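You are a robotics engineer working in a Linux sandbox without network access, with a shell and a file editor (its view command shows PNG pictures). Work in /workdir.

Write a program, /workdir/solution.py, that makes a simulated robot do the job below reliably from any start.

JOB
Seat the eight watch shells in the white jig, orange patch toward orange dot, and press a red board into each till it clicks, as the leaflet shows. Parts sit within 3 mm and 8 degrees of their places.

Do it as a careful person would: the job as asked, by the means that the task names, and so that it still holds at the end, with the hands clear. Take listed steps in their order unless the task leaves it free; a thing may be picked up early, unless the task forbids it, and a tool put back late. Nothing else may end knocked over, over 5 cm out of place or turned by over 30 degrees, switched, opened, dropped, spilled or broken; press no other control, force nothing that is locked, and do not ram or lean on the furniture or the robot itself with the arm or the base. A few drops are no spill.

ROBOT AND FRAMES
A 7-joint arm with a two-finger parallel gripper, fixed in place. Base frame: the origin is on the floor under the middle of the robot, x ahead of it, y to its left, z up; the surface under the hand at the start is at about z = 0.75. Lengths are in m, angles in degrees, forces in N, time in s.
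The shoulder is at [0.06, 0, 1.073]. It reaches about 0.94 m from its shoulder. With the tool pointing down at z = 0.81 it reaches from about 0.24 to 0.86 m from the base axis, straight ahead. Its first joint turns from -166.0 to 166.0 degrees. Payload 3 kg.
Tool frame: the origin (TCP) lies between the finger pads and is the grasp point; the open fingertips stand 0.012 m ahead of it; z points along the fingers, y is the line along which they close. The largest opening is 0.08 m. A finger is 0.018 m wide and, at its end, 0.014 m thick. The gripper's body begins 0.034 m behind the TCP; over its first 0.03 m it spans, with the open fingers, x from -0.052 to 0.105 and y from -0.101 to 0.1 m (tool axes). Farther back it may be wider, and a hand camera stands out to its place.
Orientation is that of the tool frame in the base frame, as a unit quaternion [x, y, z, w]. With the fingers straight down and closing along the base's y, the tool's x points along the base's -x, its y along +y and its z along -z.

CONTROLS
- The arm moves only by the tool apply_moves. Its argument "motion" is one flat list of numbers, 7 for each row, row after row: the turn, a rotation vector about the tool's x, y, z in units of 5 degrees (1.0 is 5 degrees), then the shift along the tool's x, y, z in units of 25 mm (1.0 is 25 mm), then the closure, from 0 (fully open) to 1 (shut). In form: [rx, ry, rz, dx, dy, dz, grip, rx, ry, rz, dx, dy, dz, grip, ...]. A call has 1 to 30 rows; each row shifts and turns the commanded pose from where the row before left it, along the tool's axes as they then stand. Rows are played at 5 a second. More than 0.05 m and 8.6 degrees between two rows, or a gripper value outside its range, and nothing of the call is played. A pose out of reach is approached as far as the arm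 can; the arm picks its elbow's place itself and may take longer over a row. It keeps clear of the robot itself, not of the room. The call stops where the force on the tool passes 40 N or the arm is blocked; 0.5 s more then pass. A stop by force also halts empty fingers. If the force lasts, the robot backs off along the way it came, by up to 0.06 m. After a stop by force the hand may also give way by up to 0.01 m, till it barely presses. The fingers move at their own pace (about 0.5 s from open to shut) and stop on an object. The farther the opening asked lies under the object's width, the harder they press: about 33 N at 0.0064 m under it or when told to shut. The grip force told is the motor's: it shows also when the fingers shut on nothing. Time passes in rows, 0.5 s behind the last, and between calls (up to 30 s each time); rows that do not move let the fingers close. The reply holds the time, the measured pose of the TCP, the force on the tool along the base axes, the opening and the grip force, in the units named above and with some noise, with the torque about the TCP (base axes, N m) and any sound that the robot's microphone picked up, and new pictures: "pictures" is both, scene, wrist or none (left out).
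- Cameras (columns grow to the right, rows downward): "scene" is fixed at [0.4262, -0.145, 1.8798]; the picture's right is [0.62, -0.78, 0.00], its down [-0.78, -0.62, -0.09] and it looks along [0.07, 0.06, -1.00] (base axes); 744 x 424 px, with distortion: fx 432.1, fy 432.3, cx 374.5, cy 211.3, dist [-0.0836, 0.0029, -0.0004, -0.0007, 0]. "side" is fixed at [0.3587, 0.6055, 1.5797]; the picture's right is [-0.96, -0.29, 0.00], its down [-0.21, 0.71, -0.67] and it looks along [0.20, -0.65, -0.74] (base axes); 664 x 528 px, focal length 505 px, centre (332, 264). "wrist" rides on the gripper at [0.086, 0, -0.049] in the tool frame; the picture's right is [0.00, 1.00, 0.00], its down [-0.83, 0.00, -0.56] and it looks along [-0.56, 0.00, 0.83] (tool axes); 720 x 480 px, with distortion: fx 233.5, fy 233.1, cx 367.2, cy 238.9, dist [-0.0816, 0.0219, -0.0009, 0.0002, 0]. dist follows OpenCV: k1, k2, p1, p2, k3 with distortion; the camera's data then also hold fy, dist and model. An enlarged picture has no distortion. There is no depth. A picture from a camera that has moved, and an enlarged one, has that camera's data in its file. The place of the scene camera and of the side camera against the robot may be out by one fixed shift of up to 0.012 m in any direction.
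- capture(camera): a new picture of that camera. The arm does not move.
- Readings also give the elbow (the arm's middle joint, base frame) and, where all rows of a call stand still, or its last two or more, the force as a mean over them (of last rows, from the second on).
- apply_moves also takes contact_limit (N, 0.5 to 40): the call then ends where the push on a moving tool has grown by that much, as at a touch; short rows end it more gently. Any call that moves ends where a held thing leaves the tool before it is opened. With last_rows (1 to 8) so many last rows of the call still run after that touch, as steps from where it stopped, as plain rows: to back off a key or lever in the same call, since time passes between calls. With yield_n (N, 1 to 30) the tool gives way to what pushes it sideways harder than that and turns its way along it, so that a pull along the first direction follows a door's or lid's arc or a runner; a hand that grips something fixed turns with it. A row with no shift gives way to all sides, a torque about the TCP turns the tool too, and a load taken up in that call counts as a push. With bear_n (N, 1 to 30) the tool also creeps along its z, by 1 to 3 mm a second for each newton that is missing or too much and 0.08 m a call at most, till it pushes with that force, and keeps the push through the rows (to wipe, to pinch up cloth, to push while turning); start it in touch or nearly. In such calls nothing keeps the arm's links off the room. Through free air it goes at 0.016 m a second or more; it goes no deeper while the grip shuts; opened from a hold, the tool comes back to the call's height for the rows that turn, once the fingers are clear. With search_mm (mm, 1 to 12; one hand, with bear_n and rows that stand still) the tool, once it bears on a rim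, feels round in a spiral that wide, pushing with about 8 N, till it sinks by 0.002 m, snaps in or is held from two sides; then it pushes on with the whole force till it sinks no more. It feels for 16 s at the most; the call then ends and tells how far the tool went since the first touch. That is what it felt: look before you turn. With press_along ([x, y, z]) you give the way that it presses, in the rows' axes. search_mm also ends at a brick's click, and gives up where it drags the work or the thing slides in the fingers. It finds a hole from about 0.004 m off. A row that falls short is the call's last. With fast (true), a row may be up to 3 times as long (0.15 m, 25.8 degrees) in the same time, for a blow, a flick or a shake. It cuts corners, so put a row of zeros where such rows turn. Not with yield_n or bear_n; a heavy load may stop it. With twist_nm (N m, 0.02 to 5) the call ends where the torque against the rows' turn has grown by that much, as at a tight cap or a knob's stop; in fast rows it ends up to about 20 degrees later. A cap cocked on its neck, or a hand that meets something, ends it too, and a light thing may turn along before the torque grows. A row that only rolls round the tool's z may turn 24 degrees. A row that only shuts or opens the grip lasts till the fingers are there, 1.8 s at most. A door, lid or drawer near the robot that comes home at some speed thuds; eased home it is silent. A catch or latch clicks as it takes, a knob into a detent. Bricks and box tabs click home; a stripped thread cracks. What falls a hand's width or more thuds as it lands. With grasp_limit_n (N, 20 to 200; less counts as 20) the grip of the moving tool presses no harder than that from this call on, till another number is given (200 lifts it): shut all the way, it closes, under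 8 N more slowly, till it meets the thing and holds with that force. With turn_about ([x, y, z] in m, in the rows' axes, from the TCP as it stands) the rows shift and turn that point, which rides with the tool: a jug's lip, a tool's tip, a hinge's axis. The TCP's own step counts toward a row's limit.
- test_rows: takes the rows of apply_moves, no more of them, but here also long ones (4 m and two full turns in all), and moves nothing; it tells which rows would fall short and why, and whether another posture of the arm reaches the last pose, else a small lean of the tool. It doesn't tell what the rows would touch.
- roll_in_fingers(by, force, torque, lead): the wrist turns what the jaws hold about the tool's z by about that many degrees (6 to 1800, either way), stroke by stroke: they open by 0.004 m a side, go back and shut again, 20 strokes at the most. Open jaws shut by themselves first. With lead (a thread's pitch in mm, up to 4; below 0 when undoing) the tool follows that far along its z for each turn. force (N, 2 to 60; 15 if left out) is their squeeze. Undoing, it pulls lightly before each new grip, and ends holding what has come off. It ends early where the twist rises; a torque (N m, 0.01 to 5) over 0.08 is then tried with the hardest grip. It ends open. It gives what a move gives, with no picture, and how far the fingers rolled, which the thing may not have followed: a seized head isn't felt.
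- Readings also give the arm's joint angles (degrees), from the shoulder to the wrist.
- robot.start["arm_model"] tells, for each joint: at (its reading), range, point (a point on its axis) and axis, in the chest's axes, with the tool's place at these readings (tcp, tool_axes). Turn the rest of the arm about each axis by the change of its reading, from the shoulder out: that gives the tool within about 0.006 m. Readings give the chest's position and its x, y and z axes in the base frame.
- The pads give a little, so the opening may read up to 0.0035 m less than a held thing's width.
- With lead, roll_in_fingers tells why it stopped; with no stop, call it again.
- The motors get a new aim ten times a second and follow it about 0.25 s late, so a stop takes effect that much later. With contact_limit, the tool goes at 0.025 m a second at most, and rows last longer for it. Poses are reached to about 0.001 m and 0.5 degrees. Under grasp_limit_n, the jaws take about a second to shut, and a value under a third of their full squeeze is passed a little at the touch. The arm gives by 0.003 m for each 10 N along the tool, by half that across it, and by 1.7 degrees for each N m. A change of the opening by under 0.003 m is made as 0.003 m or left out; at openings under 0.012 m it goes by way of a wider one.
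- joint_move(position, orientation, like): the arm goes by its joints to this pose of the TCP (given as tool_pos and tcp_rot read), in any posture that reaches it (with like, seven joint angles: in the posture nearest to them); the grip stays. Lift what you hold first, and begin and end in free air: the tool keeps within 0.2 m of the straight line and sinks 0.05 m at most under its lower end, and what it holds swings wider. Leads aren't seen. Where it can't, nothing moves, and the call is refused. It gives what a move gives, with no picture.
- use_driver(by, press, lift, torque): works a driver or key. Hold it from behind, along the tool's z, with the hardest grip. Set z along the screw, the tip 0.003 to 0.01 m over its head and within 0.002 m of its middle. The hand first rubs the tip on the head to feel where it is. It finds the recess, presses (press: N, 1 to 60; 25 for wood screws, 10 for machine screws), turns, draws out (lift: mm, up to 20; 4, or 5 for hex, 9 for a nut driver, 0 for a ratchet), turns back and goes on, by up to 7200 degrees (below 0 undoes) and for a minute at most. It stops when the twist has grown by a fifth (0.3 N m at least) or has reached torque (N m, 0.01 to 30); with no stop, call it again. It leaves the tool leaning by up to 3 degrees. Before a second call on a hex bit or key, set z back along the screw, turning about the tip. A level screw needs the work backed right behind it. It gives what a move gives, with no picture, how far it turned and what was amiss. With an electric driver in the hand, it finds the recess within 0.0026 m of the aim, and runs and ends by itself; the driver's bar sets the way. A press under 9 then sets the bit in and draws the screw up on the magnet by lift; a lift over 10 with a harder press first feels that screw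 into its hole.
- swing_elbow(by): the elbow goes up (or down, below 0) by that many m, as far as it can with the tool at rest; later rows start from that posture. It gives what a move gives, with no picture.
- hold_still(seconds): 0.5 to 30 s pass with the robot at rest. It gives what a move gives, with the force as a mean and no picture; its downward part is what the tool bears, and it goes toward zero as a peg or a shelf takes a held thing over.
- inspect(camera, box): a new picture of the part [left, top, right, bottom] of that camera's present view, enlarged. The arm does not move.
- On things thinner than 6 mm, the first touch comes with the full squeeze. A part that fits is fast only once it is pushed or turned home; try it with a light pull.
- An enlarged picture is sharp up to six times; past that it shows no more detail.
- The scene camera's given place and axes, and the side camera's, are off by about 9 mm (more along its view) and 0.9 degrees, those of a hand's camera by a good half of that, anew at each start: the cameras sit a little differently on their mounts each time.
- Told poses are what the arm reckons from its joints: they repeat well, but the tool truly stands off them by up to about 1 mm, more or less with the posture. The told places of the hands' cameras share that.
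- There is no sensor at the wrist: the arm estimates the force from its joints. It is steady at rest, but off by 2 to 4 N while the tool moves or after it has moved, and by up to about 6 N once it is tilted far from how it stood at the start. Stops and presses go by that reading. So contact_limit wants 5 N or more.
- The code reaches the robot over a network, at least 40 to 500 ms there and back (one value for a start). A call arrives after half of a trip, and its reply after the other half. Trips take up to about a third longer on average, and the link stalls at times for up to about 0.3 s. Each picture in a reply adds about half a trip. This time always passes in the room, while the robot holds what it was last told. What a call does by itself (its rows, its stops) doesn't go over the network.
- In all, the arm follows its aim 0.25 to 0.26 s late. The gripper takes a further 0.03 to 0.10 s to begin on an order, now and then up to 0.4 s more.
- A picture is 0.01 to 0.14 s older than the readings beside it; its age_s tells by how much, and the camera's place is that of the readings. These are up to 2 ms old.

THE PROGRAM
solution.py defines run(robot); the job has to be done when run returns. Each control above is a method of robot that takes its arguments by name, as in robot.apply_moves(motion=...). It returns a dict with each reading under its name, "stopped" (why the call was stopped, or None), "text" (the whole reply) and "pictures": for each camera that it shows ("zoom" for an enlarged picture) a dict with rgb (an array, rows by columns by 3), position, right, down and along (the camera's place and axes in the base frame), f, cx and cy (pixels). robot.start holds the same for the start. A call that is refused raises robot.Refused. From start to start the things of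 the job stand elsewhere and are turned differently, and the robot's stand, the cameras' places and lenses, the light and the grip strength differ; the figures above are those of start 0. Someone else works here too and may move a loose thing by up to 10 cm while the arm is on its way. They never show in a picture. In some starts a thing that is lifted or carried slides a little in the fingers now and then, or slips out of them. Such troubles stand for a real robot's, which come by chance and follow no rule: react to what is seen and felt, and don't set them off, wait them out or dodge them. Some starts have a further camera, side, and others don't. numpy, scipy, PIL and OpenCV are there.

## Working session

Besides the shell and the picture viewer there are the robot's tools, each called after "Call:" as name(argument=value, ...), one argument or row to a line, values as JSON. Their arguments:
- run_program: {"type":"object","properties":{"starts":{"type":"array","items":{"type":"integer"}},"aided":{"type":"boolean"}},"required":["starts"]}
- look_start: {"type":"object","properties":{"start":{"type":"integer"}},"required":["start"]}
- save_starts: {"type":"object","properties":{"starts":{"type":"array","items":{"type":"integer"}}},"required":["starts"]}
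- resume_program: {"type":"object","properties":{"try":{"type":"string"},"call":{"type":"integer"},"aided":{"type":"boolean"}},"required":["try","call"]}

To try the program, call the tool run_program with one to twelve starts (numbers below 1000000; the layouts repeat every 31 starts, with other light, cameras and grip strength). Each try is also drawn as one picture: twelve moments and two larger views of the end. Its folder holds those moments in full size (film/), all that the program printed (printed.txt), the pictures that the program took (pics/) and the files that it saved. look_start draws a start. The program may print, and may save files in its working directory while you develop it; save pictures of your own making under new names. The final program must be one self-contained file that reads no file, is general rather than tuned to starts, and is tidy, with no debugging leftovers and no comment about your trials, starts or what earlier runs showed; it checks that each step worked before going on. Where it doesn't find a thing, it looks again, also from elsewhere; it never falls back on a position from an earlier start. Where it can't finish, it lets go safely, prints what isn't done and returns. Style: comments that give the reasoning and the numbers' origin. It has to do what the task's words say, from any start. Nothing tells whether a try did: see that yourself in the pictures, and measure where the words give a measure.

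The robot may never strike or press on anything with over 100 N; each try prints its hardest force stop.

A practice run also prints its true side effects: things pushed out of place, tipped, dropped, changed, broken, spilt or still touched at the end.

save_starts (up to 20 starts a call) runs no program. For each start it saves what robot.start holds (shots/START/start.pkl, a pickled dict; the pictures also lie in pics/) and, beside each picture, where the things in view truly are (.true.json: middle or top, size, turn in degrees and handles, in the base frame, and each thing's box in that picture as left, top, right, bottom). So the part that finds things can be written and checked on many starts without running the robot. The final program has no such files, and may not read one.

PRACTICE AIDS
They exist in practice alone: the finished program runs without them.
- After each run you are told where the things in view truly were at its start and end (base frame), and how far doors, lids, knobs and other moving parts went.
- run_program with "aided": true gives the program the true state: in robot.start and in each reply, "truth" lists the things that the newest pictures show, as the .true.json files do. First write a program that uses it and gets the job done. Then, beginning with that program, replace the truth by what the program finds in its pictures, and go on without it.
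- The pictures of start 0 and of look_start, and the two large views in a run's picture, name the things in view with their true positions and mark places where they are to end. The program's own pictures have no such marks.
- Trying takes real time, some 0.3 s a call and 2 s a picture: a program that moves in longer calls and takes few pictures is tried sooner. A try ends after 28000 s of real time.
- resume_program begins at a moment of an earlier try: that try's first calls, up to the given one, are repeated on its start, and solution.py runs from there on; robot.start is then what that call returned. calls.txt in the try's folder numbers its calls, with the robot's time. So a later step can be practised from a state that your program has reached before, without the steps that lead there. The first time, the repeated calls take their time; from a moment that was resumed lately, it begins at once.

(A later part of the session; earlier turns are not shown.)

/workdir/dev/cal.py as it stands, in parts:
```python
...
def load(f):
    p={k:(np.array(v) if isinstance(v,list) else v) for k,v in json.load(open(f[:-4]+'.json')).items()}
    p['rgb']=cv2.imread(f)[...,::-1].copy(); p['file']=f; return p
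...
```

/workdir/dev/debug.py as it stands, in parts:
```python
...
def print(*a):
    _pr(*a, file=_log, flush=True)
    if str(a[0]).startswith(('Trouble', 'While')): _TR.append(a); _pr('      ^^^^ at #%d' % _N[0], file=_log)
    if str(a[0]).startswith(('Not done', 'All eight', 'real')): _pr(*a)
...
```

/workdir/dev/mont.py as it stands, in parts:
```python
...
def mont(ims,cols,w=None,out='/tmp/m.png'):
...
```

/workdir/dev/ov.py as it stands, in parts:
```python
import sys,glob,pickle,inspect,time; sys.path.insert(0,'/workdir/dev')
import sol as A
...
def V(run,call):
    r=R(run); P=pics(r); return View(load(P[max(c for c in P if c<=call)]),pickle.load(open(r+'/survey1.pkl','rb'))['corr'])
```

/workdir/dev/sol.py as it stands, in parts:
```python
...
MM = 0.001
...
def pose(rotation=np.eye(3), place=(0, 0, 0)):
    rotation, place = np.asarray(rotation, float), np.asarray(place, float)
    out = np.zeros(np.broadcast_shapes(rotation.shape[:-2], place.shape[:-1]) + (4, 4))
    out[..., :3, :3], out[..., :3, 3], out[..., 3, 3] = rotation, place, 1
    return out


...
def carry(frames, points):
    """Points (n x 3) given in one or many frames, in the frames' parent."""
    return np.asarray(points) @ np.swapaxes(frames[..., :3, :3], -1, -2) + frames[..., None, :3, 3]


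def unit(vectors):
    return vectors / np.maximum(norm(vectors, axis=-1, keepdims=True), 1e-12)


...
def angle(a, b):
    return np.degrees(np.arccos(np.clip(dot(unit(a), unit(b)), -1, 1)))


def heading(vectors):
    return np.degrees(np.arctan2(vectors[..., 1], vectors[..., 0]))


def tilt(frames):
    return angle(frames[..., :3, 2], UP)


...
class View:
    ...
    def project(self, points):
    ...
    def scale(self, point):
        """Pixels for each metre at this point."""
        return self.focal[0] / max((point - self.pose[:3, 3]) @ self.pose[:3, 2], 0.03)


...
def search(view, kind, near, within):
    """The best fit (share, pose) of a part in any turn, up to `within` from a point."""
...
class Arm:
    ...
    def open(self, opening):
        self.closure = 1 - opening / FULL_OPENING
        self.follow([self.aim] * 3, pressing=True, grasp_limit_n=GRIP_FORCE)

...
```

```bash
cd /workdir && for s in 2 3 8 12 14; do echo == $s; sed -n '/SURVEY/,$p' runs/013_start$s/log.txt | tail -n +2 | grep -v -E 'look_again board: \[|feel left|ASIDE' | cut -c1-150 | awk '/step/{printf "%s%s%s/%s ", $4,$5,$6,$12*1000; next} /lift F/{printf "L%s%s%s/%s ", $3,$4,$5,$7*1000; next} {print}'; done
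```

```text
== 2
closed 0.0028 22.9 [-3.8, 1.2, 4.0]
at [71.1 20.5  0.1] yaw -113.2 tilt 3.3 0.00480836000925966
to [67.1  0.5  0.1] yaw -118.2 tilt 3.3
[5.6,-1.0,1.0]/2.8 [10.3,-0.2,0.9]/2.8 [15.2,-1.8,0.9]/2.8 [19.3,-0.9,0.7]/2.8   now [70.  20.7  0.2] yaw -113.8 tilt 3.4 0.003806598379428136
[24.5,-2.4,0.6]/2.8 [28.3,-1.6,-0.4]/2.8 [34.2,-3.4,-2.0]/2.8 [35.9,-5.3,-2.3]/2.8   now [69.2 20.3  0. ] yaw -114.8 tilt 3.4 0.0032782266819798324
 110.1 #62    follow stopped=stopped in row 2: the force on the tool passed its limit at 42 N (the readings are from after the stop); the commanded po
[5.3,-1.7,1.0]/2.8   now [69.2 20.1  0.2] yaw -114.9 tilt 3.5 0.003123999820322562
L[5.1,-1.0,0.9]/2.8 L[6.6,-0.7,-2.1]/2.8 L[8.4,-0.4,-6.0]/2.8 L[9.9,0.2,-10.3]/2.8  117.0 #69    follow stopped=stopped in row 6: the held thing left the tool; the commanded pose is now the measured one heard=None F [-0.6, -0.7, 0.7]
Trouble stopped in row 6: the held thing left the tool; the commanded pose is now the measured one
      ^^^^ at #69
real 66 cpu 5 troubles 1
== 3
closed 0.0029 18.2 [0.7, 2.1, 1.2]
at [69.1 62.3  0.7] yaw -170.8 tilt 5.1 0.0029052510898620876
to [73.1 68.3  0.7] yaw -160.8 tilt 5.1
[0.8,-0.2,1.0]/3.1 [-1.4,-0.3,0.1]/3.5 [-2.0,-0.4,0.0]/4 [-7.7,-5.1,0.2]/5.1   now [69.5 62.6  0.9] yaw -174.4 tilt 5.4 0.003058544064360312
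[-15.0,-12.0,1.1]/5.3  109.3 #58    follow stopped=stopped in row 1: the force on the tool passed its limit at 40 N (the readings are from after the stop); the commanded po
[-0.2,-0.7,0.2]/4.4   now [69.8 64.5 -0.1] yaw -178.6 tilt 1.5 0.0029706426110343194
L[0.9,0.1,0.1]/4.4 L[0.8,0.6,-4.9]/4.2 L[0.5,1.1,-10.4]/4.2 L[-1.4,0.6,-11.5]/4.4  115.9 #65    follow stopped=stopped in row 1: the held thing left the tool; the commanded pose is now the measured one heard=None F [-0.2, -0.1, 0.5]
Trouble stopped in row 1: the held thing left the tool; the commanded pose is now the measured one
      ^^^^ at #65
closed 0.0029 17.3 [-0.2, -1.5, 0.9]
at [153.2 -10.1   0.5] yaw -133.7 tilt 0.2 -0.005605207535355608
 133.0 #76    pick held [28.8 -0.6 23.1] yaw -85.5 tilt 15.7 w 2.9 joints [45.6, 36.0, -12.2, 111.2, -12.5, 24.3, -49.2]
 152.2 #87    set_aside [478.6 327.5 750.1] yaw 44.7 tilt 0.2
real 83 cpu 5 troubles 1
== 8
closed 0.0029 16.6 [2.0, -0.8, 0.2]
at [139.9  23.6  -0.6] yaw 96.6 tilt 1.2 0.0024510881523543
to [143.9  23.6  -0.6] yaw 91.6 tilt 1.2
[-0.6,-1.2,0.3]/2.9 [-2.4,1.1,0.6]/2.9 [-2.4,1.2,0.7]/2.9 [-2.2,1.6,0.8]/2.9   now [140.4  23.7  -0.1] yaw 95.7 tilt 1.1 0.0017121435142007507
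[-3.2,3.3,1.5]/2.9 [-3.3,3.5,1.1]/2.9 [-2.9,3.6,0.8]/2.9 [-3.1,4.0,0.8]/2.9   now [140.4  23.2  -0.2] yaw 93.7 tilt 1.1 0.0011439797361521703
[-2.9,5.9,0.5]/2.9 [-3.1,4.4,0.6]/2.9 [-3.6,5.8,0.9]/2.9 [-3.5,5.8,0.9]/2.9   now [142.5  23.6   0.7] yaw 91.8 tilt 1.3 -0.0013662078797697236
L[0.1,-0.5,-0.9]/2.9 L[-0.7,-0.1,-1.3]/2.9 L[-1.1,0.1,-1.4]/2.9 L[-1.3,-0.5,-1.5]/2.9  101.8 #67    pick held [29.2  1.9 22. ] yaw 95.7 tilt 13.4 w 2.9 joints [-6.1, 44.1, -0.5, 87.7, -5.1, 61.5, -101.0]
 115.7 #76    set_aside [ 482.  -307.9  750.4] yaw -44.6 tilt 0.1
closed 0.0029 16.4 [-0.6, -0.6, 0.9]
at [ 67.6 -30.9  -0.1] yaw 86.1 tilt 5.6 0.0037793533187285983
to [ 73.6 -74.9  -0.1] yaw 101.1 tilt 5.6
[11.4,-2.0,1.0]/2.9 [21.0,-2.7,-0.6]/3.1 [30.7,-3.2,-3.7]/3.2  138.3 #89    follow stopped=stopped in row 3: the force on the tool passed its limit at 40 N (the readings are from after the stop); the commanded po
[6.0,-1.2,0.3]/3.2   now [ 68.8 -33.3   0.3] yaw 88.4 tilt 5.8 0.002135579180923358
L[6.7,-1.4,-4.1]/3.1 L[8.8,-1.4,-8.7]/3.1 L[10.7,-1.7,-13.2]/3.1 L[9.3,-1.7,-14.4]/3.1  144.4 #96    follow stopped=stopped in row 5: the held thing left the tool; the commanded pose is now the measured one heard=None F [-0.4, -0.5, -1.9
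Trouble stopped in row 5: the held thing left the tool; the commanded pose is now the measured one
      ^^^^ at #96
real 90 cpu 7 troubles 1
== 12
closed 0.0029 18.2 [-1.6, -0.5, -0.5]
at [ 68.4 -15.4  -0.8] yaw -79.1 tilt 3.3 0.0019607209099441122
to [66.4 -1.4 -0.8] yaw -59.1 tilt 3.3
[-4.8,1.2,-0.6]/3 [-6.8,2.5,-1.1]/3.3 [-9.1,2.6,0.2]/3.7 [-14.6,6.2,1.2]/3.9   now [ 68.5 -15.4  -0.5] yaw -78.1 tilt 3.3 0.0020314618075225055
[-15.7,6.0,-0.6]/4.5 [-19.3,5.2,-0.1]/4.8 [-22.1,6.5,2.7]/5.1 [-23.3,6.3,3.9]/5.5   now [ 68.1 -14.3  -0.2] yaw -77.7 tilt 3.3 0.0020573401416635745
[-26.6,6.8,5.8]/5.8 [-29.7,6.6,7.8]/6.2 [-32.4,9.5,7.2]/6.5 [-34.7,9.1,11.9]/6.8   now [ 68.2 -13.7  -0.2] yaw -76.9 tilt 3.4 0.001953689534367628
L[-34.1,8.0,7.2]/6.8 L[-34.7,8.2,1.5]/6.7 L[-26.2,-5.1,-9.2]/4.5 L[-26.7,-5.7,-13.4]/4.5  108.0 #62    follow stopped=stopped in row 4: the held thing left the tool; the commanded pose is now the measured one heard=None F [-1.1, -0.4, -1.5
Trouble stopped in row 4: the held thing left the tool; the commanded pose is now the measured one
      ^^^^ at #62
real 65 cpu 5 troubles 1
== 14
closed 0.003 17.2 [1.1, -1.1, -2.4]
at [ 52.4 -69.    0.9] yaw -174.5 tilt 5.2 -0.0008972303331200131
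to [ 52.4 -71.    0.9] yaw -174.5 tilt 5.2
[1.1,-0.9,-2.5]/3 [1.0,-1.0,-2.5]/3 [1.0,-1.1,-2.5]/3 [1.0,-1.1,-2.4]/3   now [ 52.4 -69.    0.9] yaw -174.5 tilt 5.3 -0.0009033215772628785
[1.0,-1.0,-2.5]/3 [0.7,-0.2,-1.7]/3 [0.9,-0.2,-1.6]/3 [0.9,-0.1,-1.7]/3   now [ 52.5 -70.4   1. ] yaw -174.4 tilt 5.3 -0.002242450798792022
[0.9,-0.2,-1.6]/3 [0.9,-0.1,-1.6]/3 [0.9,-0.1,-1.6]/3 [0.8,-0.5,-0.4]/3   now [ 52.4 -70.5   1.8] yaw -174.3 tilt 5.5 -0.002273406006328419
L[-0.5,-0.5,-1.4]/3 L[0.1,-1.1,-1.3]/3 L[-0.8,-1.6,-2.1]/3 L[-1.3,-2.3,-1.0]/3  104.8 #66    pick held [29.1  0.4 23.6] yaw 94.3 tilt 15.8 w 3.0 joints [-16.0, 15.9, 7.4, 140.5, -43.9, 25.5, -158.6]
 123.5 #76    set_aside [ 450.3 -347.5  749.8] yaw -44.8 tilt 0.2
closed 0.003 17.3 [-0.1, -2.3, -1.2]
at [48.1 84.1 -2.9] yaw -164.6 tilt 25.8 -0.01459780373544511
 139.1 #85    pick held [29.4  0.3 23.5] yaw -84.2 tilt 15.1 w 3.0 joints [9.9, 47.7, -13.0, 85.8, -11.8, 68.4, -19.4]
 159.0 #96    set_aside [ 450.8 -426.2  753.9] yaw -44.6 tilt 12.3
real 94 cpu 6 troubles 0
```

```bash
cd /workdir && cat > /tmp/e6.py <<'EOF'
import sys,re; sys.path.insert(0,'/workdir/dev')
from ov import *
ims=[]
for s,near in ((2,(70,20)),(3,(70,62)),(8,(66,-31)),(12,(69,-15))):
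    out=[]
    for k in (1,2,3,4,5,7,10,14,18,24,29):
        d=pickle.load(open(f'runs/011_start{s}/survey{k}.pkl','rb'))
        for n,T,_ in d['parts']:
            L=inv(d['jig'])@T
            if n=='board' and norm(L[:2,3]*1e3-near)<25: out.append('%d:(%.0f,%.0f,%.1f|%.0f,%.0f)'%(k,*L[:3,3]*1e3,heading(L[:3,0]),tilt(L)))
    print(s,' '.join(out))
    got=[]
    for l in open(f'runs/011_start{s}/log.txt'):
        m=re.search(r'#(\d+) +look_(again board|at board near.*?\]): \[(.*?)\]',l)
        if m:
            p=np.array(m[3].split(),float)*MM
            if norm(carry(inv(d['jig']),[p])[0,:2]*1e3-near)<25:
                v=V(f'11.{s}',int(m[1])); dv=unit(v.pose[:3,3]-p)
                if len(got)<3 and all(angle(dv,g)>40 for g in got):
                    got.append(dv); c=v.project(p); z=300/(0.036*v.scale(p)); M=np.array([[z,0,300-z*c[0]],[0,z,225-z*c[1]]])
                    im=cv2.warpAffine(v.rgb[...,::-1].astype(np.uint8),M,(600,450),flags=cv2.INTER_CUBIC); cv2.putText(im,f'{s} #{m[1]}',(5,20),0,.7,(255,0,0),2); ims.append(im)
    ims+=[np.zeros((450,600,3),np.uint8)]*(3-len(got))
mont(ims,3)
EOF
python3 /tmp/e6.py
```

```text
2 1:(71,21,0.5|-113,3) 2:(70,21,0.2|-114,3) 3:(69,22,-0.2|-114,5) 4:(69,22,-0.4|-114,4) 5:(69,22,-0.2|-114,3) 7:(69,23,0.4|-114,3) 10:(69,24,0.3|-115,3) 14:(69,26,-0.1|-116,4) 18:(69,27,0.0|-117,4) 24:(69,30,0.1|-119,4) 29:(69,32,0.5|-118,4)
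3 1:(70,62,0.3|-170,5) 2:(70,62,1.0|-176,5) 3:(70,63,0.4|-180,1) 4:(70,63,-0.1|180,1) 5:(70,63,0.0|-180,1) 7:(70,63,-0.1|180,1) 10:(70,63,-0.2|180,1) 14:(70,63,-0.1|179,1) 18:(71,63,-0.3|179,1) 24:(71,63,0.1|179,1) 29:(71,63,-0.2|177,1)
8 1:(66,-31,0.9|86,5) 2:(66,-32,1.2|86,6) 3:(66,-31,1.0|86,5) 4:(66,-31,1.0|86,6) 5:(66,-31,1.0|86,5) 7:(67,-31,0.8|86,5) 10:(68,-31,0.9|86,5) 14:(69,-32,1.0|88,7) 18:(69,-32,0.5|89,6) 24:(69,-32,1.3|90,6) 29:(69,-33,0.9|90,6)
12 1:(69,-15,-0.5|-79,4) 2:(68,-15,-0.2|-80,4) 3:(68,-15,-0.2|-82,4) 4:(69,-16,-0.7|-83,3) 5:(68,-15,-0.6|-83,4) 7:(69,-15,-1.0|-83,4) 10:(69,-16,-1.1|-87,4) 14:(69,-18,0.3|-90,3) 18:(69,-18,-1.3|-93,3) 24:(69,-19,-1.3|-96,4) 29:(68,-19,-1.3|-96,4)
```

View /tmp/m.png

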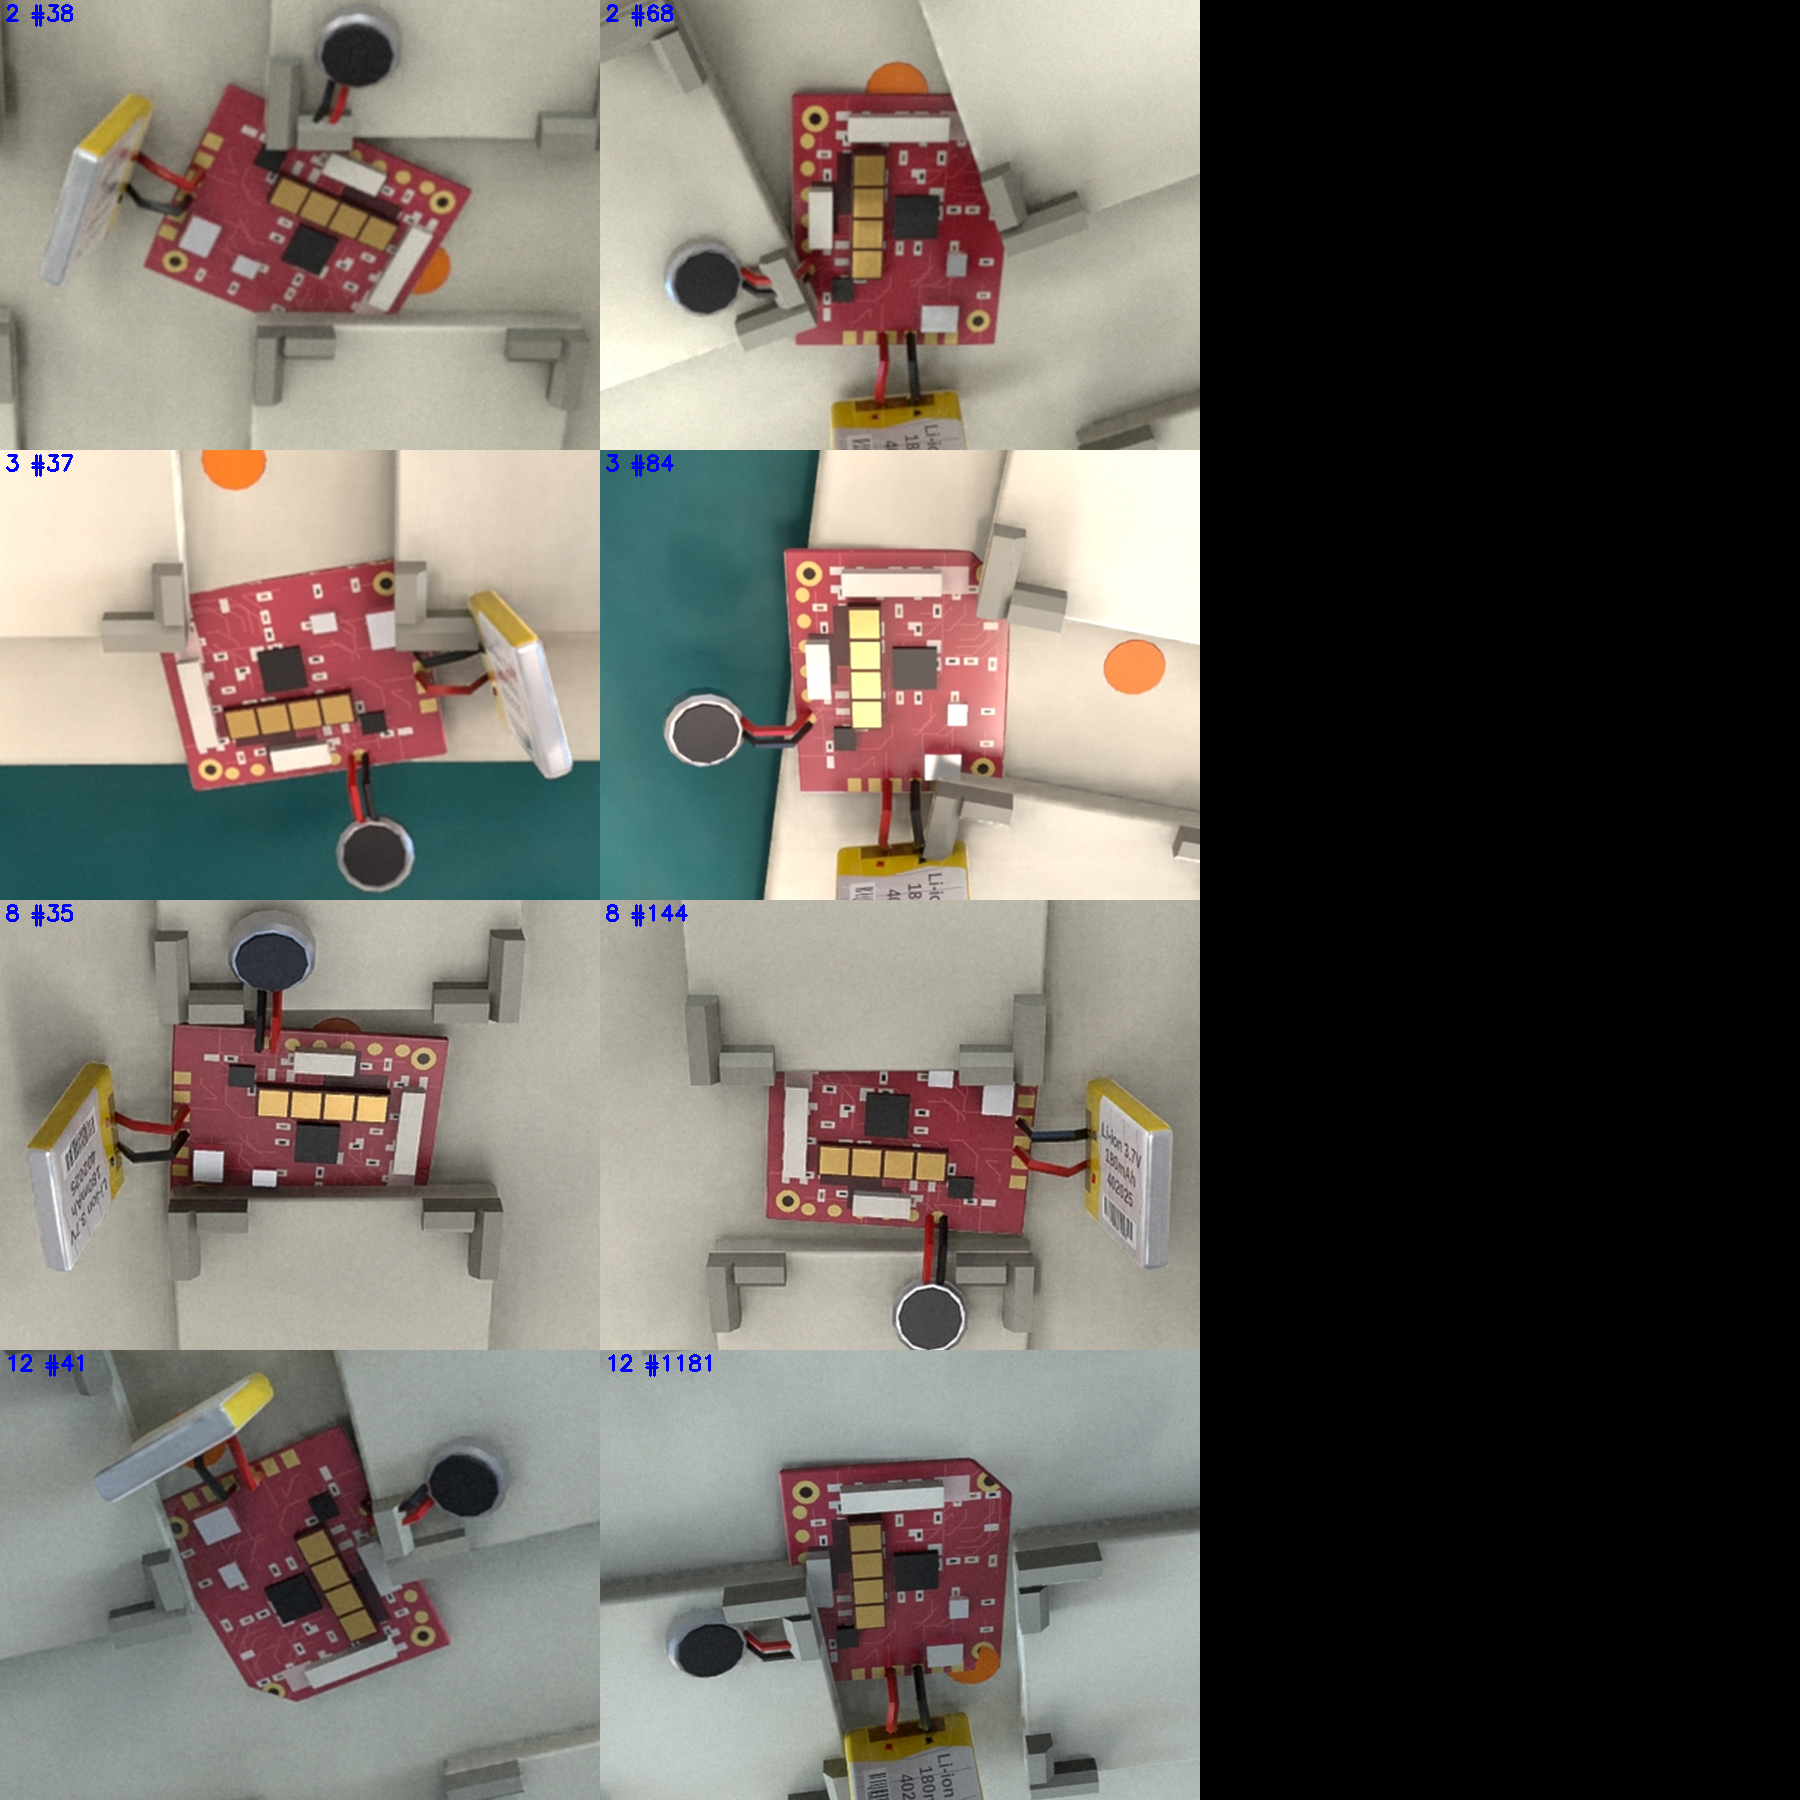

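```bash
cd /workdir && cat mk.sh && wc -l src/*.py && cat src/a_vision.py
```

```text
#!/bin/sh
# mk.sh [extra files]: builds solution.py
cd /workdir; cat src/a_vision.py src/b_arm.py src/c_place.py src/d_job.py > dev/sol.py; cat dev/sol.py "$@" > solution.py; python3 -m py_compile solution.py && wc -l dev/sol.py; rm -rf __pycache__
  401 src/a_vision.py
  197 src/b_arm.py
  329 src/c_place.py
  454 src/d_job.py
 1381 total
"""Seat eight watch shells in the jig and press a red board into each.

The order is the leaflet's: a shell into the far left nest, its board, seven
more shells, seven more boards. A board's battery ends on the side away from
the orange dot.

The wrist camera is first calibrated on the jig's dots. Parts are then found by
fitting their edges in enlarged pictures, again before each grip, and once more
in the fingers, so that a moved or slid part costs no accuracy. A board is only
1 mm thick and can't be pinched off the table; it is taken, with the lightest
grip, by its battery, which stands up on stiff leads. A part that can't be taken
the way it has to go in (too far, tilted, hemmed in) is put on a free spot first.

Poses are 4 x 4 matrices, lengths in m and angles in degrees. The sizes of the
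things were triangulated in calibrated close-ups.
"""
from collections import Counter
from dataclasses import dataclass
from itertools import permutations, product

import cv2
import numpy as np
from numpy.linalg import inv, norm
from scipy.optimize import least_squares
from scipy.spatial.transform import Rotation

MM = 0.001
UP = np.array([0.0, 0.0, 1.0])
TABLE_Z = 0.75  # As told; the calibration measures it.


class Trouble(Exception):
    """A step did not work; the job goes on from what is seen next."""


# ---------------------------------------------------------------- geometry

def pose(rotation=np.eye(3), place=(0, 0, 0)):
    rotation, place = np.asarray(rotation, float), np.asarray(place, float)
    out = np.zeros(np.broadcast_shapes(rotation.shape[:-2], place.shape[:-1]) + (4, 4))
    out[..., :3, :3], out[..., :3, 3], out[..., 3, 3] = rotation, place, 1
    return out


def shift(x=0.0, y=0.0, z=0.0):
    return pose(place=(x, y, z))


def spin(axis, degrees):
    vector = np.multiply.outer(np.radians(degrees), np.eye(3)["xyz".index(axis)])
    return pose(Rotation.from_rotvec(vector).as_matrix())


def nudge(six):
    """The pose of a rotation vector (radians) and a shift."""
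    return pose(Rotation.from_rotvec(six[:3]).as_matrix(), six[3:])


def carry(frames, points):
    """Points (n x 3) given in one or many frames, in the frames' parent."""
    return np.asarray(points) @ np.swapaxes(frames[..., :3, :3], -1, -2) + frames[..., None, :3, 3]


def unit(vectors):
    return vectors / np.maximum(norm(vectors, axis=-1, keepdims=True), 1e-12)


def dot(a, b):
    return np.sum(a * b, axis=-1)


def angle(a, b):
    return np.degrees(np.arccos(np.clip(dot(unit(a), unit(b)), -1, 1)))


def heading(vectors):
    return np.degrees(np.arctan2(vectors[..., 1], vectors[..., 0]))


def tilt(frames):
    return angle(frames[..., :3, 2], UP)


def levelled(frame):
    return shift(*frame[:3, 3]) @ spin("z", heading(frame[:3, 0]))


def apart(a, b):
    """The distance and the angle between two poses."""
    turn = Rotation.from_matrix(a[:3, :3].T @ b[:3, :3])
    return norm(a[:3, 3] - b[:3, 3]), np.degrees(turn.magnitude())


def lattice(xs, ys, zs):
    """All points with these coordinates, which are in mm."""
    return np.array(list(product(xs, ys, zs)), float) * MM


# ---------------------------------------------------------------- pictures

class View:
    """A picture with its camera; `correction` leads from its told pose to its true one."""

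    def __init__(self, picture, correction=np.eye(4)):
        self.rgb = np.asarray(picture["rgb"], np.float32)
        axes = np.column_stack([picture[key] for key in ("right", "down", "along")])
        self.told = pose(Rotation.from_matrix(axes).as_matrix(), picture["position"])
        self.pose = self.told @ correction
        self.focal = np.array([picture["f"], picture.get("fy", picture["f"])])
        self.centre = np.array([picture["cx"], picture["cy"]])
        self.dist = np.array(picture.get("dist", np.zeros(5)), float)
        self.size = np.array(self.rgb.shape[1::-1])
        self.fingers = np.zeros(self.rgb.shape[:2], np.float32)  # 1 where they hide the view.

    def project(self, points):
        local = (points - self.pose[:3, 3]) @ self.pose[:3, :3]
        # Clipping sends what is beside or behind the camera far out of the picture.
        x, y = (np.clip(local[..., i] / np.maximum(local[..., 2], 1e-6), -3, 3) for i in (0, 1))
        k1, k2, p1, p2, k3 = self.dist
        r2 = x * x + y * y
        gain = 1 + r2 * (k1 + r2 * (k2 + r2 * k3))
        bent = [x * gain + 2 * p1 * x * y + p2 * (r2 + 2 * x * x),
                y * gain + 2 * p2 * x * y + p1 * (r2 + 2 * y * y)]
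        return np.stack(bent, -1) * self.focal + self.centre

    def on_plane(self, pixels, z):
        """Where the rays of these pixels meet the level plane at z."""
        bent = ((np.asarray(pixels, float) - self.centre) / self.focal).reshape(-1, 1, 2)
        flat = cv2.undistortPointsIter(bent, np.eye(3), self.dist, None, None,
                                       (cv2.TERM_CRITERIA_COUNT, 20, 0)).reshape(-1, 2)
        rays = np.column_stack([flat, np.ones(len(flat))]) @ self.pose[:3, :3].T
        return self.pose[:3, 3] + rays * (z - self.pose[2, 3]) / np.minimum(rays[:, 2:], -1e-3)

    def shows(self, points, border=2):
        pixels = self.project(points)
        return np.all((pixels >= border) & (pixels < self.size - border), axis=-1)

    def scale(self, point):
        """Pixels for each metre at this point."""
        return self.focal[0] / max((point - self.pose[:3, 3]) @ self.pose[:3, 2], 0.03)


def sample(image, pixels):
    return cv2.remap(image, pixels.astype(np.float32), None, cv2.INTER_LINEAR,
                     borderMode=cv2.BORDER_REPLICATE)


def colours(rgb):
    """Masks of the colours at the work place, as ratios so that shade doesn't matter."""
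    r, g, b = np.moveaxis(rgb + 4.0, -1, 0)
    pale = np.maximum(g, b) < 1.25 * r  # White under any cast; the table has 1.4 even in glare.
    blue = ~pale & (b > 1.45 * g)       # The table has about 1.1, tray and mat 1.7 or more.
    return {"pale": pale, "blue": blue, "table": ~pale & ~blue & (g > 1.25 * r),
            "red": (r > 1.35 * g) & (r > g + 14) & (b > 0.85 * g),
            "orange": (r > 1.6 * b) & (r > 1.2 * g) & (g > 1.05 * b) & (r > 50)}


def blobs(mask, least):
    """The pixels (column, row) of each patch of at least so many, the largest first."""
    _, labels, stats, _ = cv2.connectedComponentsWithStats(mask.astype(np.uint8))
    order = 1 + np.argsort(-stats[1:, cv2.CC_STAT_AREA])
    return [np.argwhere(labels == i)[:, ::-1] for i in order if stats[i, cv2.CC_STAT_AREA] >= least]


def peaks(score, spacing, least, most):
    """The highest points (column, row) of an image, at least `spacing` pixels apart."""
    score, found = score.astype(np.float32), []
    while len(found) < most:
        _, value, _, where = cv2.minMaxLoc(score)
        if value <= least:
            break
        found.append(np.array(where))
        cv2.circle(score, where, int(spacing), float(least) - 1, -1)
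    return found


# ---------------------------------------------------------------- the parts

# Weights on red, green and blue that are higher inside an edge than outside it.
RED, NOT_RED, ORANGE, BRIGHT = (1, -1, 0), (-1, 1, 0), (1, 0, -1), (0.6, 0.4, 0)
OUTLINE, BOLD, FINE = range(3)


def polygon_edges(corners, top, foot, tint, role, spacing=1.0):
    """Samples along an anticlockwise polygon (mm): x, y, top, foot, normal, tint, role."""
    corners, rows = np.array(corners, float), []
    for a, b in zip(corners, np.roll(corners, -1, axis=0)):
        count = max(1, int(norm(b - a) / spacing))
        along = unit(b - a)
        rows += [[*(a + (b - a) * (i + 0.5) / count), top, foot, along[1], -along[0], *tint, role]
                 for i in range(count)]
    return rows


def box_edges(x, y, length, width, *rest):
    corners = np.array([(-1, -1), (1, -1), (1, 1), (-1, 1)]) * (length / 2, width / 2)
    return polygon_edges(corners + (x, y), *rest)


def disc_edges(x, y, radius, z, tint, count):
    turns = np.arange(count) * 2 * np.pi / count
    return [[x + radius * c, y + radius * s, z, z, c, s, *tint, FINE]
            for c, s in zip(np.cos(turns), np.sin(turns))]


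class Kind:
    """A sort of part. Its frame lies in the middle of its underside, with the jig's axes
    when it is seated.

    edges: what is fitted in pictures. mark: a patch of colour (place, tint, radius) that
    leads the search. handle: points of what the pads take; grip_at: its middle, which is to
    lie grip_depth ahead of the TCP. grips: closing axis, width and cost, the one that it is
    put in with first. play: the gap at each open finger. body: points on its hull.
    seat_z: its height over the nest's floor.
    """

    def seen_edges(self, eye, rough):
        """Points, normals and tints of the edges to fit from `eye` (in the part's frame)."""
        points, role = self.edges[:, :3] * MM, self.edges[:, 9]
        normals = np.column_stack([self.edges[:, 4:6], np.zeros(len(points))])
        facing = dot(eye - points, normals) > 0
        # A raised block meets its ground at its foot on the near side, at its top on the far one.
        points[facing, 2] = self.edges[facing, 3] * MM
        # Fine marks would be mixed up from afar; the near outline is blurred by the side face.
        use = role != FINE if rough else ~(facing & (role == OUTLINE))
        use &= ~self.hidden(points, eye)
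        return points[use], normals[use], self.edges[use, 6:9]


class Shell(Kind):
    """38 x 32 x 9.2 mm with an opening of 33.6 x 27.6; the patch lies toward -x."""
    name = "shell"
    edges = np.array(
        box_edges(0, 0, 26.75, 20.75, 3.2, 3.2, BRIGHT, BOLD, 1.2)      # Grey floor.
        + box_edges(-8.58, 0, 7.8, 12.05, 3.43, 3.43, ORANGE, BOLD)     # Patch.
        + [row for x, y in product((-16.23, 16.23), (-13.23, 13.23))    # Brass screws.
           for row in disc_edges(x, y, 0.74, 9.15, BRIGHT, 10)])
    mark = np.array([-8.0, 0, 3.5]) * MM, ORANGE, 3 * MM
    handle = np.vstack([lattice(range(-15, 16, 2), (-16, 16), range(2, 10)),
                        lattice((-19, 19), range(-11, 12, 2), range(2, 10))])
    grip_at, grip_depth = np.array([0, 0, 7.0]) * MM, 7.2 * MM  # The tips stay 2.2 mm up.
    grips = [((0, 1, 0), 32 * MM, 0), ((1, 0, 0), 38 * MM, 30)]
    body = lattice(np.linspace(-18, 18, 13), np.linspace(-15, 15, 11), (0, 9.3))
    play, seat_z = 3 * MM, 0.0

    def hidden(self, points, eye):
        """What lies behind the near wall."""
        at_rim = points + (eye - points) * (9.2 * MM - points[:, 2:]) / (eye[2] - points[:, 2:])
        return (points[:, 2] < 9 * MM) & np.any(abs(at_rim[:, :2]) > (16.2 * MM, 13.2 * MM), axis=1)


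class Board(Kind):
    """31.5 x 25.5 x 1 mm; the battery stands beyond +x and leans out, the motor lies beyond -y."""
    name = "board"
    edges = np.array(
        polygon_edges([(-15.83, -12.83), (15.83, -12.83), (15.83, 12.83), (-11.0, 12.83),
                       (-15.83, 8.0)], 0.95, 0.5, RED, OUTLINE, 1.2)
        + box_edges(-1.7, 1.73, 5.15, 5.15, 1.97, 1, NOT_RED, BOLD)     # Black chip.
        + box_edges(-12.46, -0.87, 2.73, 11.35, 2.67, 1, NOT_RED, BOLD)  # White socket.
        + box_edges(-1.91, -4.05, 15.6, 3.8, 2.55, 1, NOT_RED, BOLD, 1.5)  # Gold row.
        + box_edges(11.16, 5.16, 3.6, 4.5, 2.68, 2.68, NOT_RED, FINE)   # Silver can.
        + disc_edges(-13.2, -10.23, 1.46, 1.1, NOT_RED, 12)             # Gold rings and a pad.
        + disc_edges(12.23, 10.2, 1.46, 1.1, NOT_RED, 12)
        + disc_edges(-7.44, -11.13, 0.82, 1.1, NOT_RED, 6)
        + [row for x, y in ((-6.87, 10.55), (4.24, 10.55), (8.68, 10.55), (-2.42, 8.38), (-9.1, -9.2))
           for row in box_edges(x, y, 0.96, 1.7, 1.1, 1.1, NOT_RED, FINE)]  # Small white marks.
        + [row for x, y in ((-2.03, 10.9), (-8.7, 4.33), (-8.7, -0.1), (2.45, 2.12), (11.33, -8.8))
           for row in box_edges(x, y, 1.7, 0.96, 1.1, 1.1, NOT_RED, FINE)])
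    mark = np.array([1.0, 1.5, 1.0]) * MM, RED, 9 * MM
    battery = shift(26.3 * MM, 0, 11.5 * MM) @ spin("z", 6) @ spin("y", 14)  # 3.6 x 16 x 19 mm.
    handle = carry(battery, lattice((-1.8, 1.8), range(-8, 9, 2), np.arange(-9, 9.5, 1.0)))
    grip_at, grip_depth = carry(battery, [(0, 0, 5 * MM)])[0], 3 * MM  # The tips clear a shell's rim.
    grips = [(battery[:3, 0], 3.6 * MM, 0)]  # By its faces: held by its edges, it would swivel.
    body = np.vstack([lattice(np.linspace(-15, 15, 11), np.linspace(-12, 12, 9), (0, 2.8)),
                      lattice((2, 5, 8), range(-27, -11, 3), (5.5,)),   # Motor and its leads.
                      lattice((15, 18, 21), (-2, 2), (7,)),             # Battery leads.
                      carry(battery, lattice((-1.8, 1.8), np.linspace(-8, 8, 6), (-9, -3, 3, 9.5)))])
    play, seat_z = 4.5 * MM, 4.7 * MM  # It lies at 5.1 mm and clicks down to 4.3.

    def hidden(self, points, eye):
        """What lies behind the battery."""
        points, eye = carry(inv(self.battery), points), carry(inv(self.battery), [eye])[0]
        crossing = points + (eye - points) * points[:, :1] / (points[:, :1] - max(eye[0], 1e-6))
        return (eye[0] > 0) & (abs(crossing[:, 1]) < 9.5 * MM) & (crossing[:, 2] < 13 * MM)


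SHELL, BOARD = Shell(), Board()
BOARD_TOP = 2.8 * MM  # Its highest pieces, which take the press.
# Where a board is let go in its shell: on the catches, a little away from the key post.
BOARD_AIM = np.array([0.15, -0.1, 5.1]) * MM
# Shares of edges met: a right pose in plain view has over 0.75, a wrong one under 0.4.
FAIR_FIT, GOOD_FIT = 0.55, 0.72


def refine(view, kind, frame, reaches=(2.5, 1.5, 1.1, 0.6, 0.45, 0.45)):
    """Draw a pose onto the edges in an enlarged picture, seeking them within ever smaller
    reaches (mm). Gives the share of edges that were met, and the pose."""
    share = 0.0
    for reach in reaches:
        eye = (inv(frame) @ view.pose)[:3, 3]
        points, normals, tints = kind.seen_edges(eye, rough=reach > 1)
        if eye[2] < 0.2 * norm(eye) or len(points) < 30:
            return 0.0, frame
        pixels = view.project(carry(frame, points))
        inside = view.shows(carry(frame, points)) & (sample(view.fingers, pixels[None])[0] < 0.5)
        along = unit(view.project(carry(frame, points + 1e-4 * np.cross(UP, normals))) - pixels)
        across = np.column_stack([-along[:, 1], along[:, 0]])
        per_mm = view.scale(frame[:3, 3]) * MM
        step = max(reach * per_mm, 3.0) / 12
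        soft = cv2.GaussianBlur(view.rgb, (0, 0), max(0.8, step))
        lines = pixels[:, None] + across[:, None] * step * np.arange(-14, 15)[:, None]
        profile = dot(sample(soft, lines), tints[:, None])
        fall = profile[:, :-2] - profile[:, 2:]
        crests = fall[:, 1:-1] * (fall[:, 1:-1] >= np.maximum(fall[:, :-2], fall[:, 2:]))
        best = 1 + np.argmax(crests * np.exp(-(np.arange(-12, 13) / 16) ** 2), axis=1)
        before, top, after = (fall[np.arange(len(best)), best + i] for i in (-1, 0, 1))
        vertex = np.clip((after - before) / np.maximum(2 * (2 * top - before - after), 1e-6), -1, 1)
        found = pixels + across * ((best - 13 + vertex) * step)[:, None]
        clear = inside & (top >= np.maximum(before, after))
        clear &= top > max(0.2 * np.percentile(top, 75), 0.8)
        # Gauss-Newton with Cauchy weights; the damping (mm, and 20 mm for a radian) holds
        # what a picture barely tells.
        for _ in range(4):
            to_camera = inv(view.pose) @ frame
            local = carry(to_camera, points)
            flat = local[:, :2] / local[:, 2:]
            miss = dot(found - flat * view.focal - view.centre, across)
            slope = np.column_stack([across, -dot(across, flat)]) * view.focal[0] / local[:, 2:]
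            slope = slope @ to_camera[:3, :3]
            jacobian = np.hstack([np.cross(points, slope), slope])
            weighted = jacobian.T * clear / (1 + (miss / (2.5 * step)) ** 2) ** 2
            damping = np.diag(np.repeat([20.0, 1 / MM], 3) * per_mm) ** 2 * 0.02 * reach ** 2
            frame = frame @ nudge(np.linalg.solve(weighted @ jacobian + damping, weighted @ miss))
        met = clear & (abs(miss) < max(0.12 * per_mm, 0.8))
        share = met.sum() / max(inside.sum(), 0.65 * len(points))
    return share, frame


def best_fit(fits):
    return max(fits, key=lambda fit: fit[0])


# Turns to try in a search: every 12 degrees about the vertical, level and tilted all round.
SEARCH_TURNS = np.concatenate(
    [spin("z", way) @ spin("y", lean) @ spin("z", np.arange(0, 360, 12) - way)
     for lean, ways in ((0, 1), (16, 6), (32, 10)) for way in np.arange(ways) * 360 / ways])


def search(view, kind, near, within):
    """The best fit (share, pose) of a part in any turn, up to `within` from a point."""
    place, tint, radius = kind.mark
    shrink = min(1.0, 1 / (view.scale(near) * 0.6 * MM))  # Down to 0.6 mm a pixel.
    per_metre = view.scale(near) * shrink
    small = cv2.resize(view.rgb, None, fx=shrink, fy=shrink, interpolation=cv2.INTER_AREA)
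    glow = np.clip(small @ np.float32(tint) / (small.mean(axis=2) + 20) - 0.12, 0, 0.25)
    glow = cv2.GaussianBlur(glow, (0, 0), radius * per_metre, borderType=cv2.BORDER_CONSTANT)
    rows, columns = np.indices(glow.shape)
    middle = view.project(near) * shrink
    glow[np.hypot(columns - middle[0], rows - middle[1]) > (within + 0.01) * per_metre] = 0
    small = cv2.GaussianBlur(small, (0, 0), 0.7 * MM * per_metre)
    points, normals, tints = (a[::2] for a in kind.seen_edges(UP, rough=True))
    offsets = lattice(np.arange(-6, 6.1, 1.5), np.arange(-6, 6.1, 1.5), [0])[:, :2] * per_metre
    fits = [(0.0, None)]
    for peak in peaks(glow, 0.025 * per_metre, max(0.01, 0.4 * glow.max()), 3):
        anchor = view.on_plane([(peak + 0.5) / shrink], near[2] + place[2])[0]
        frames = shift(*anchor) @ SEARCH_TURNS @ shift(*-place)
        inner, outer = (view.project(carry(frames, points + side * MM * normals)) * shrink - 0.5
                        for side in (-1, 1))
        scores = np.array([
            np.tanh(np.einsum("fpc,pc->fp", sample(small, inner + offset)
                              - sample(small, outer + offset), tints) / 30).mean(axis=1)
            for offset in offsets])
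        tried = []
        for index in np.argsort(-scores.max(axis=0)):
            if any(apart(frames[index], other)[1] < 25 for other in tried):
                continue
            tried.append(frames[index])
            move = view.pose[:3, :2] @ offsets[np.argmax(scores[:, index])] / per_metre
            fits.append(refine(view, kind, shift(*move) @ frames[index]))
            if len(tried) == 10 or fits[-1][0] > GOOD_FIT:
                break
        if best_fit(fits)[0] > FAIR_FIT:
            break
    frame = best_fit(fits)[1]
    if frame is not None:
        # A flat thing looks nearly the same with its normal mirrored in the line of sight.
        sight = unit(view.pose[:3, 3] - frame[:3, 3]) @ frame[:3, :3]
        mirror = unit(np.cross(UP, sight)) * 2 * np.radians(angle(UP, sight))
        fits += [refine(view, kind, frame @ nudge([*turn, 0, 0, 0])) for turn in (0 * UP, mirror)]
        fits.append(refine(view, kind, best_fit(fits)[1]))  # The distance settles slowest.
    return best_fit(fits)


def locate(view, kind, guess, within):
    """The pose of a part that should be about at `guess`, or None."""
    fits = [refine(view, kind, guess), refine(view, kind, guess, (0.9, 0.7, 0.6, 0.45, 0.45))]
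    if best_fit(fits)[0] < GOOD_FIT:
        fits.append(search(view, kind, guess[:3, 3], within))
    share, frame = best_fit(fits)
    return frame if share > FAIR_FIT and apart(frame, guess)[0] < within else None
```

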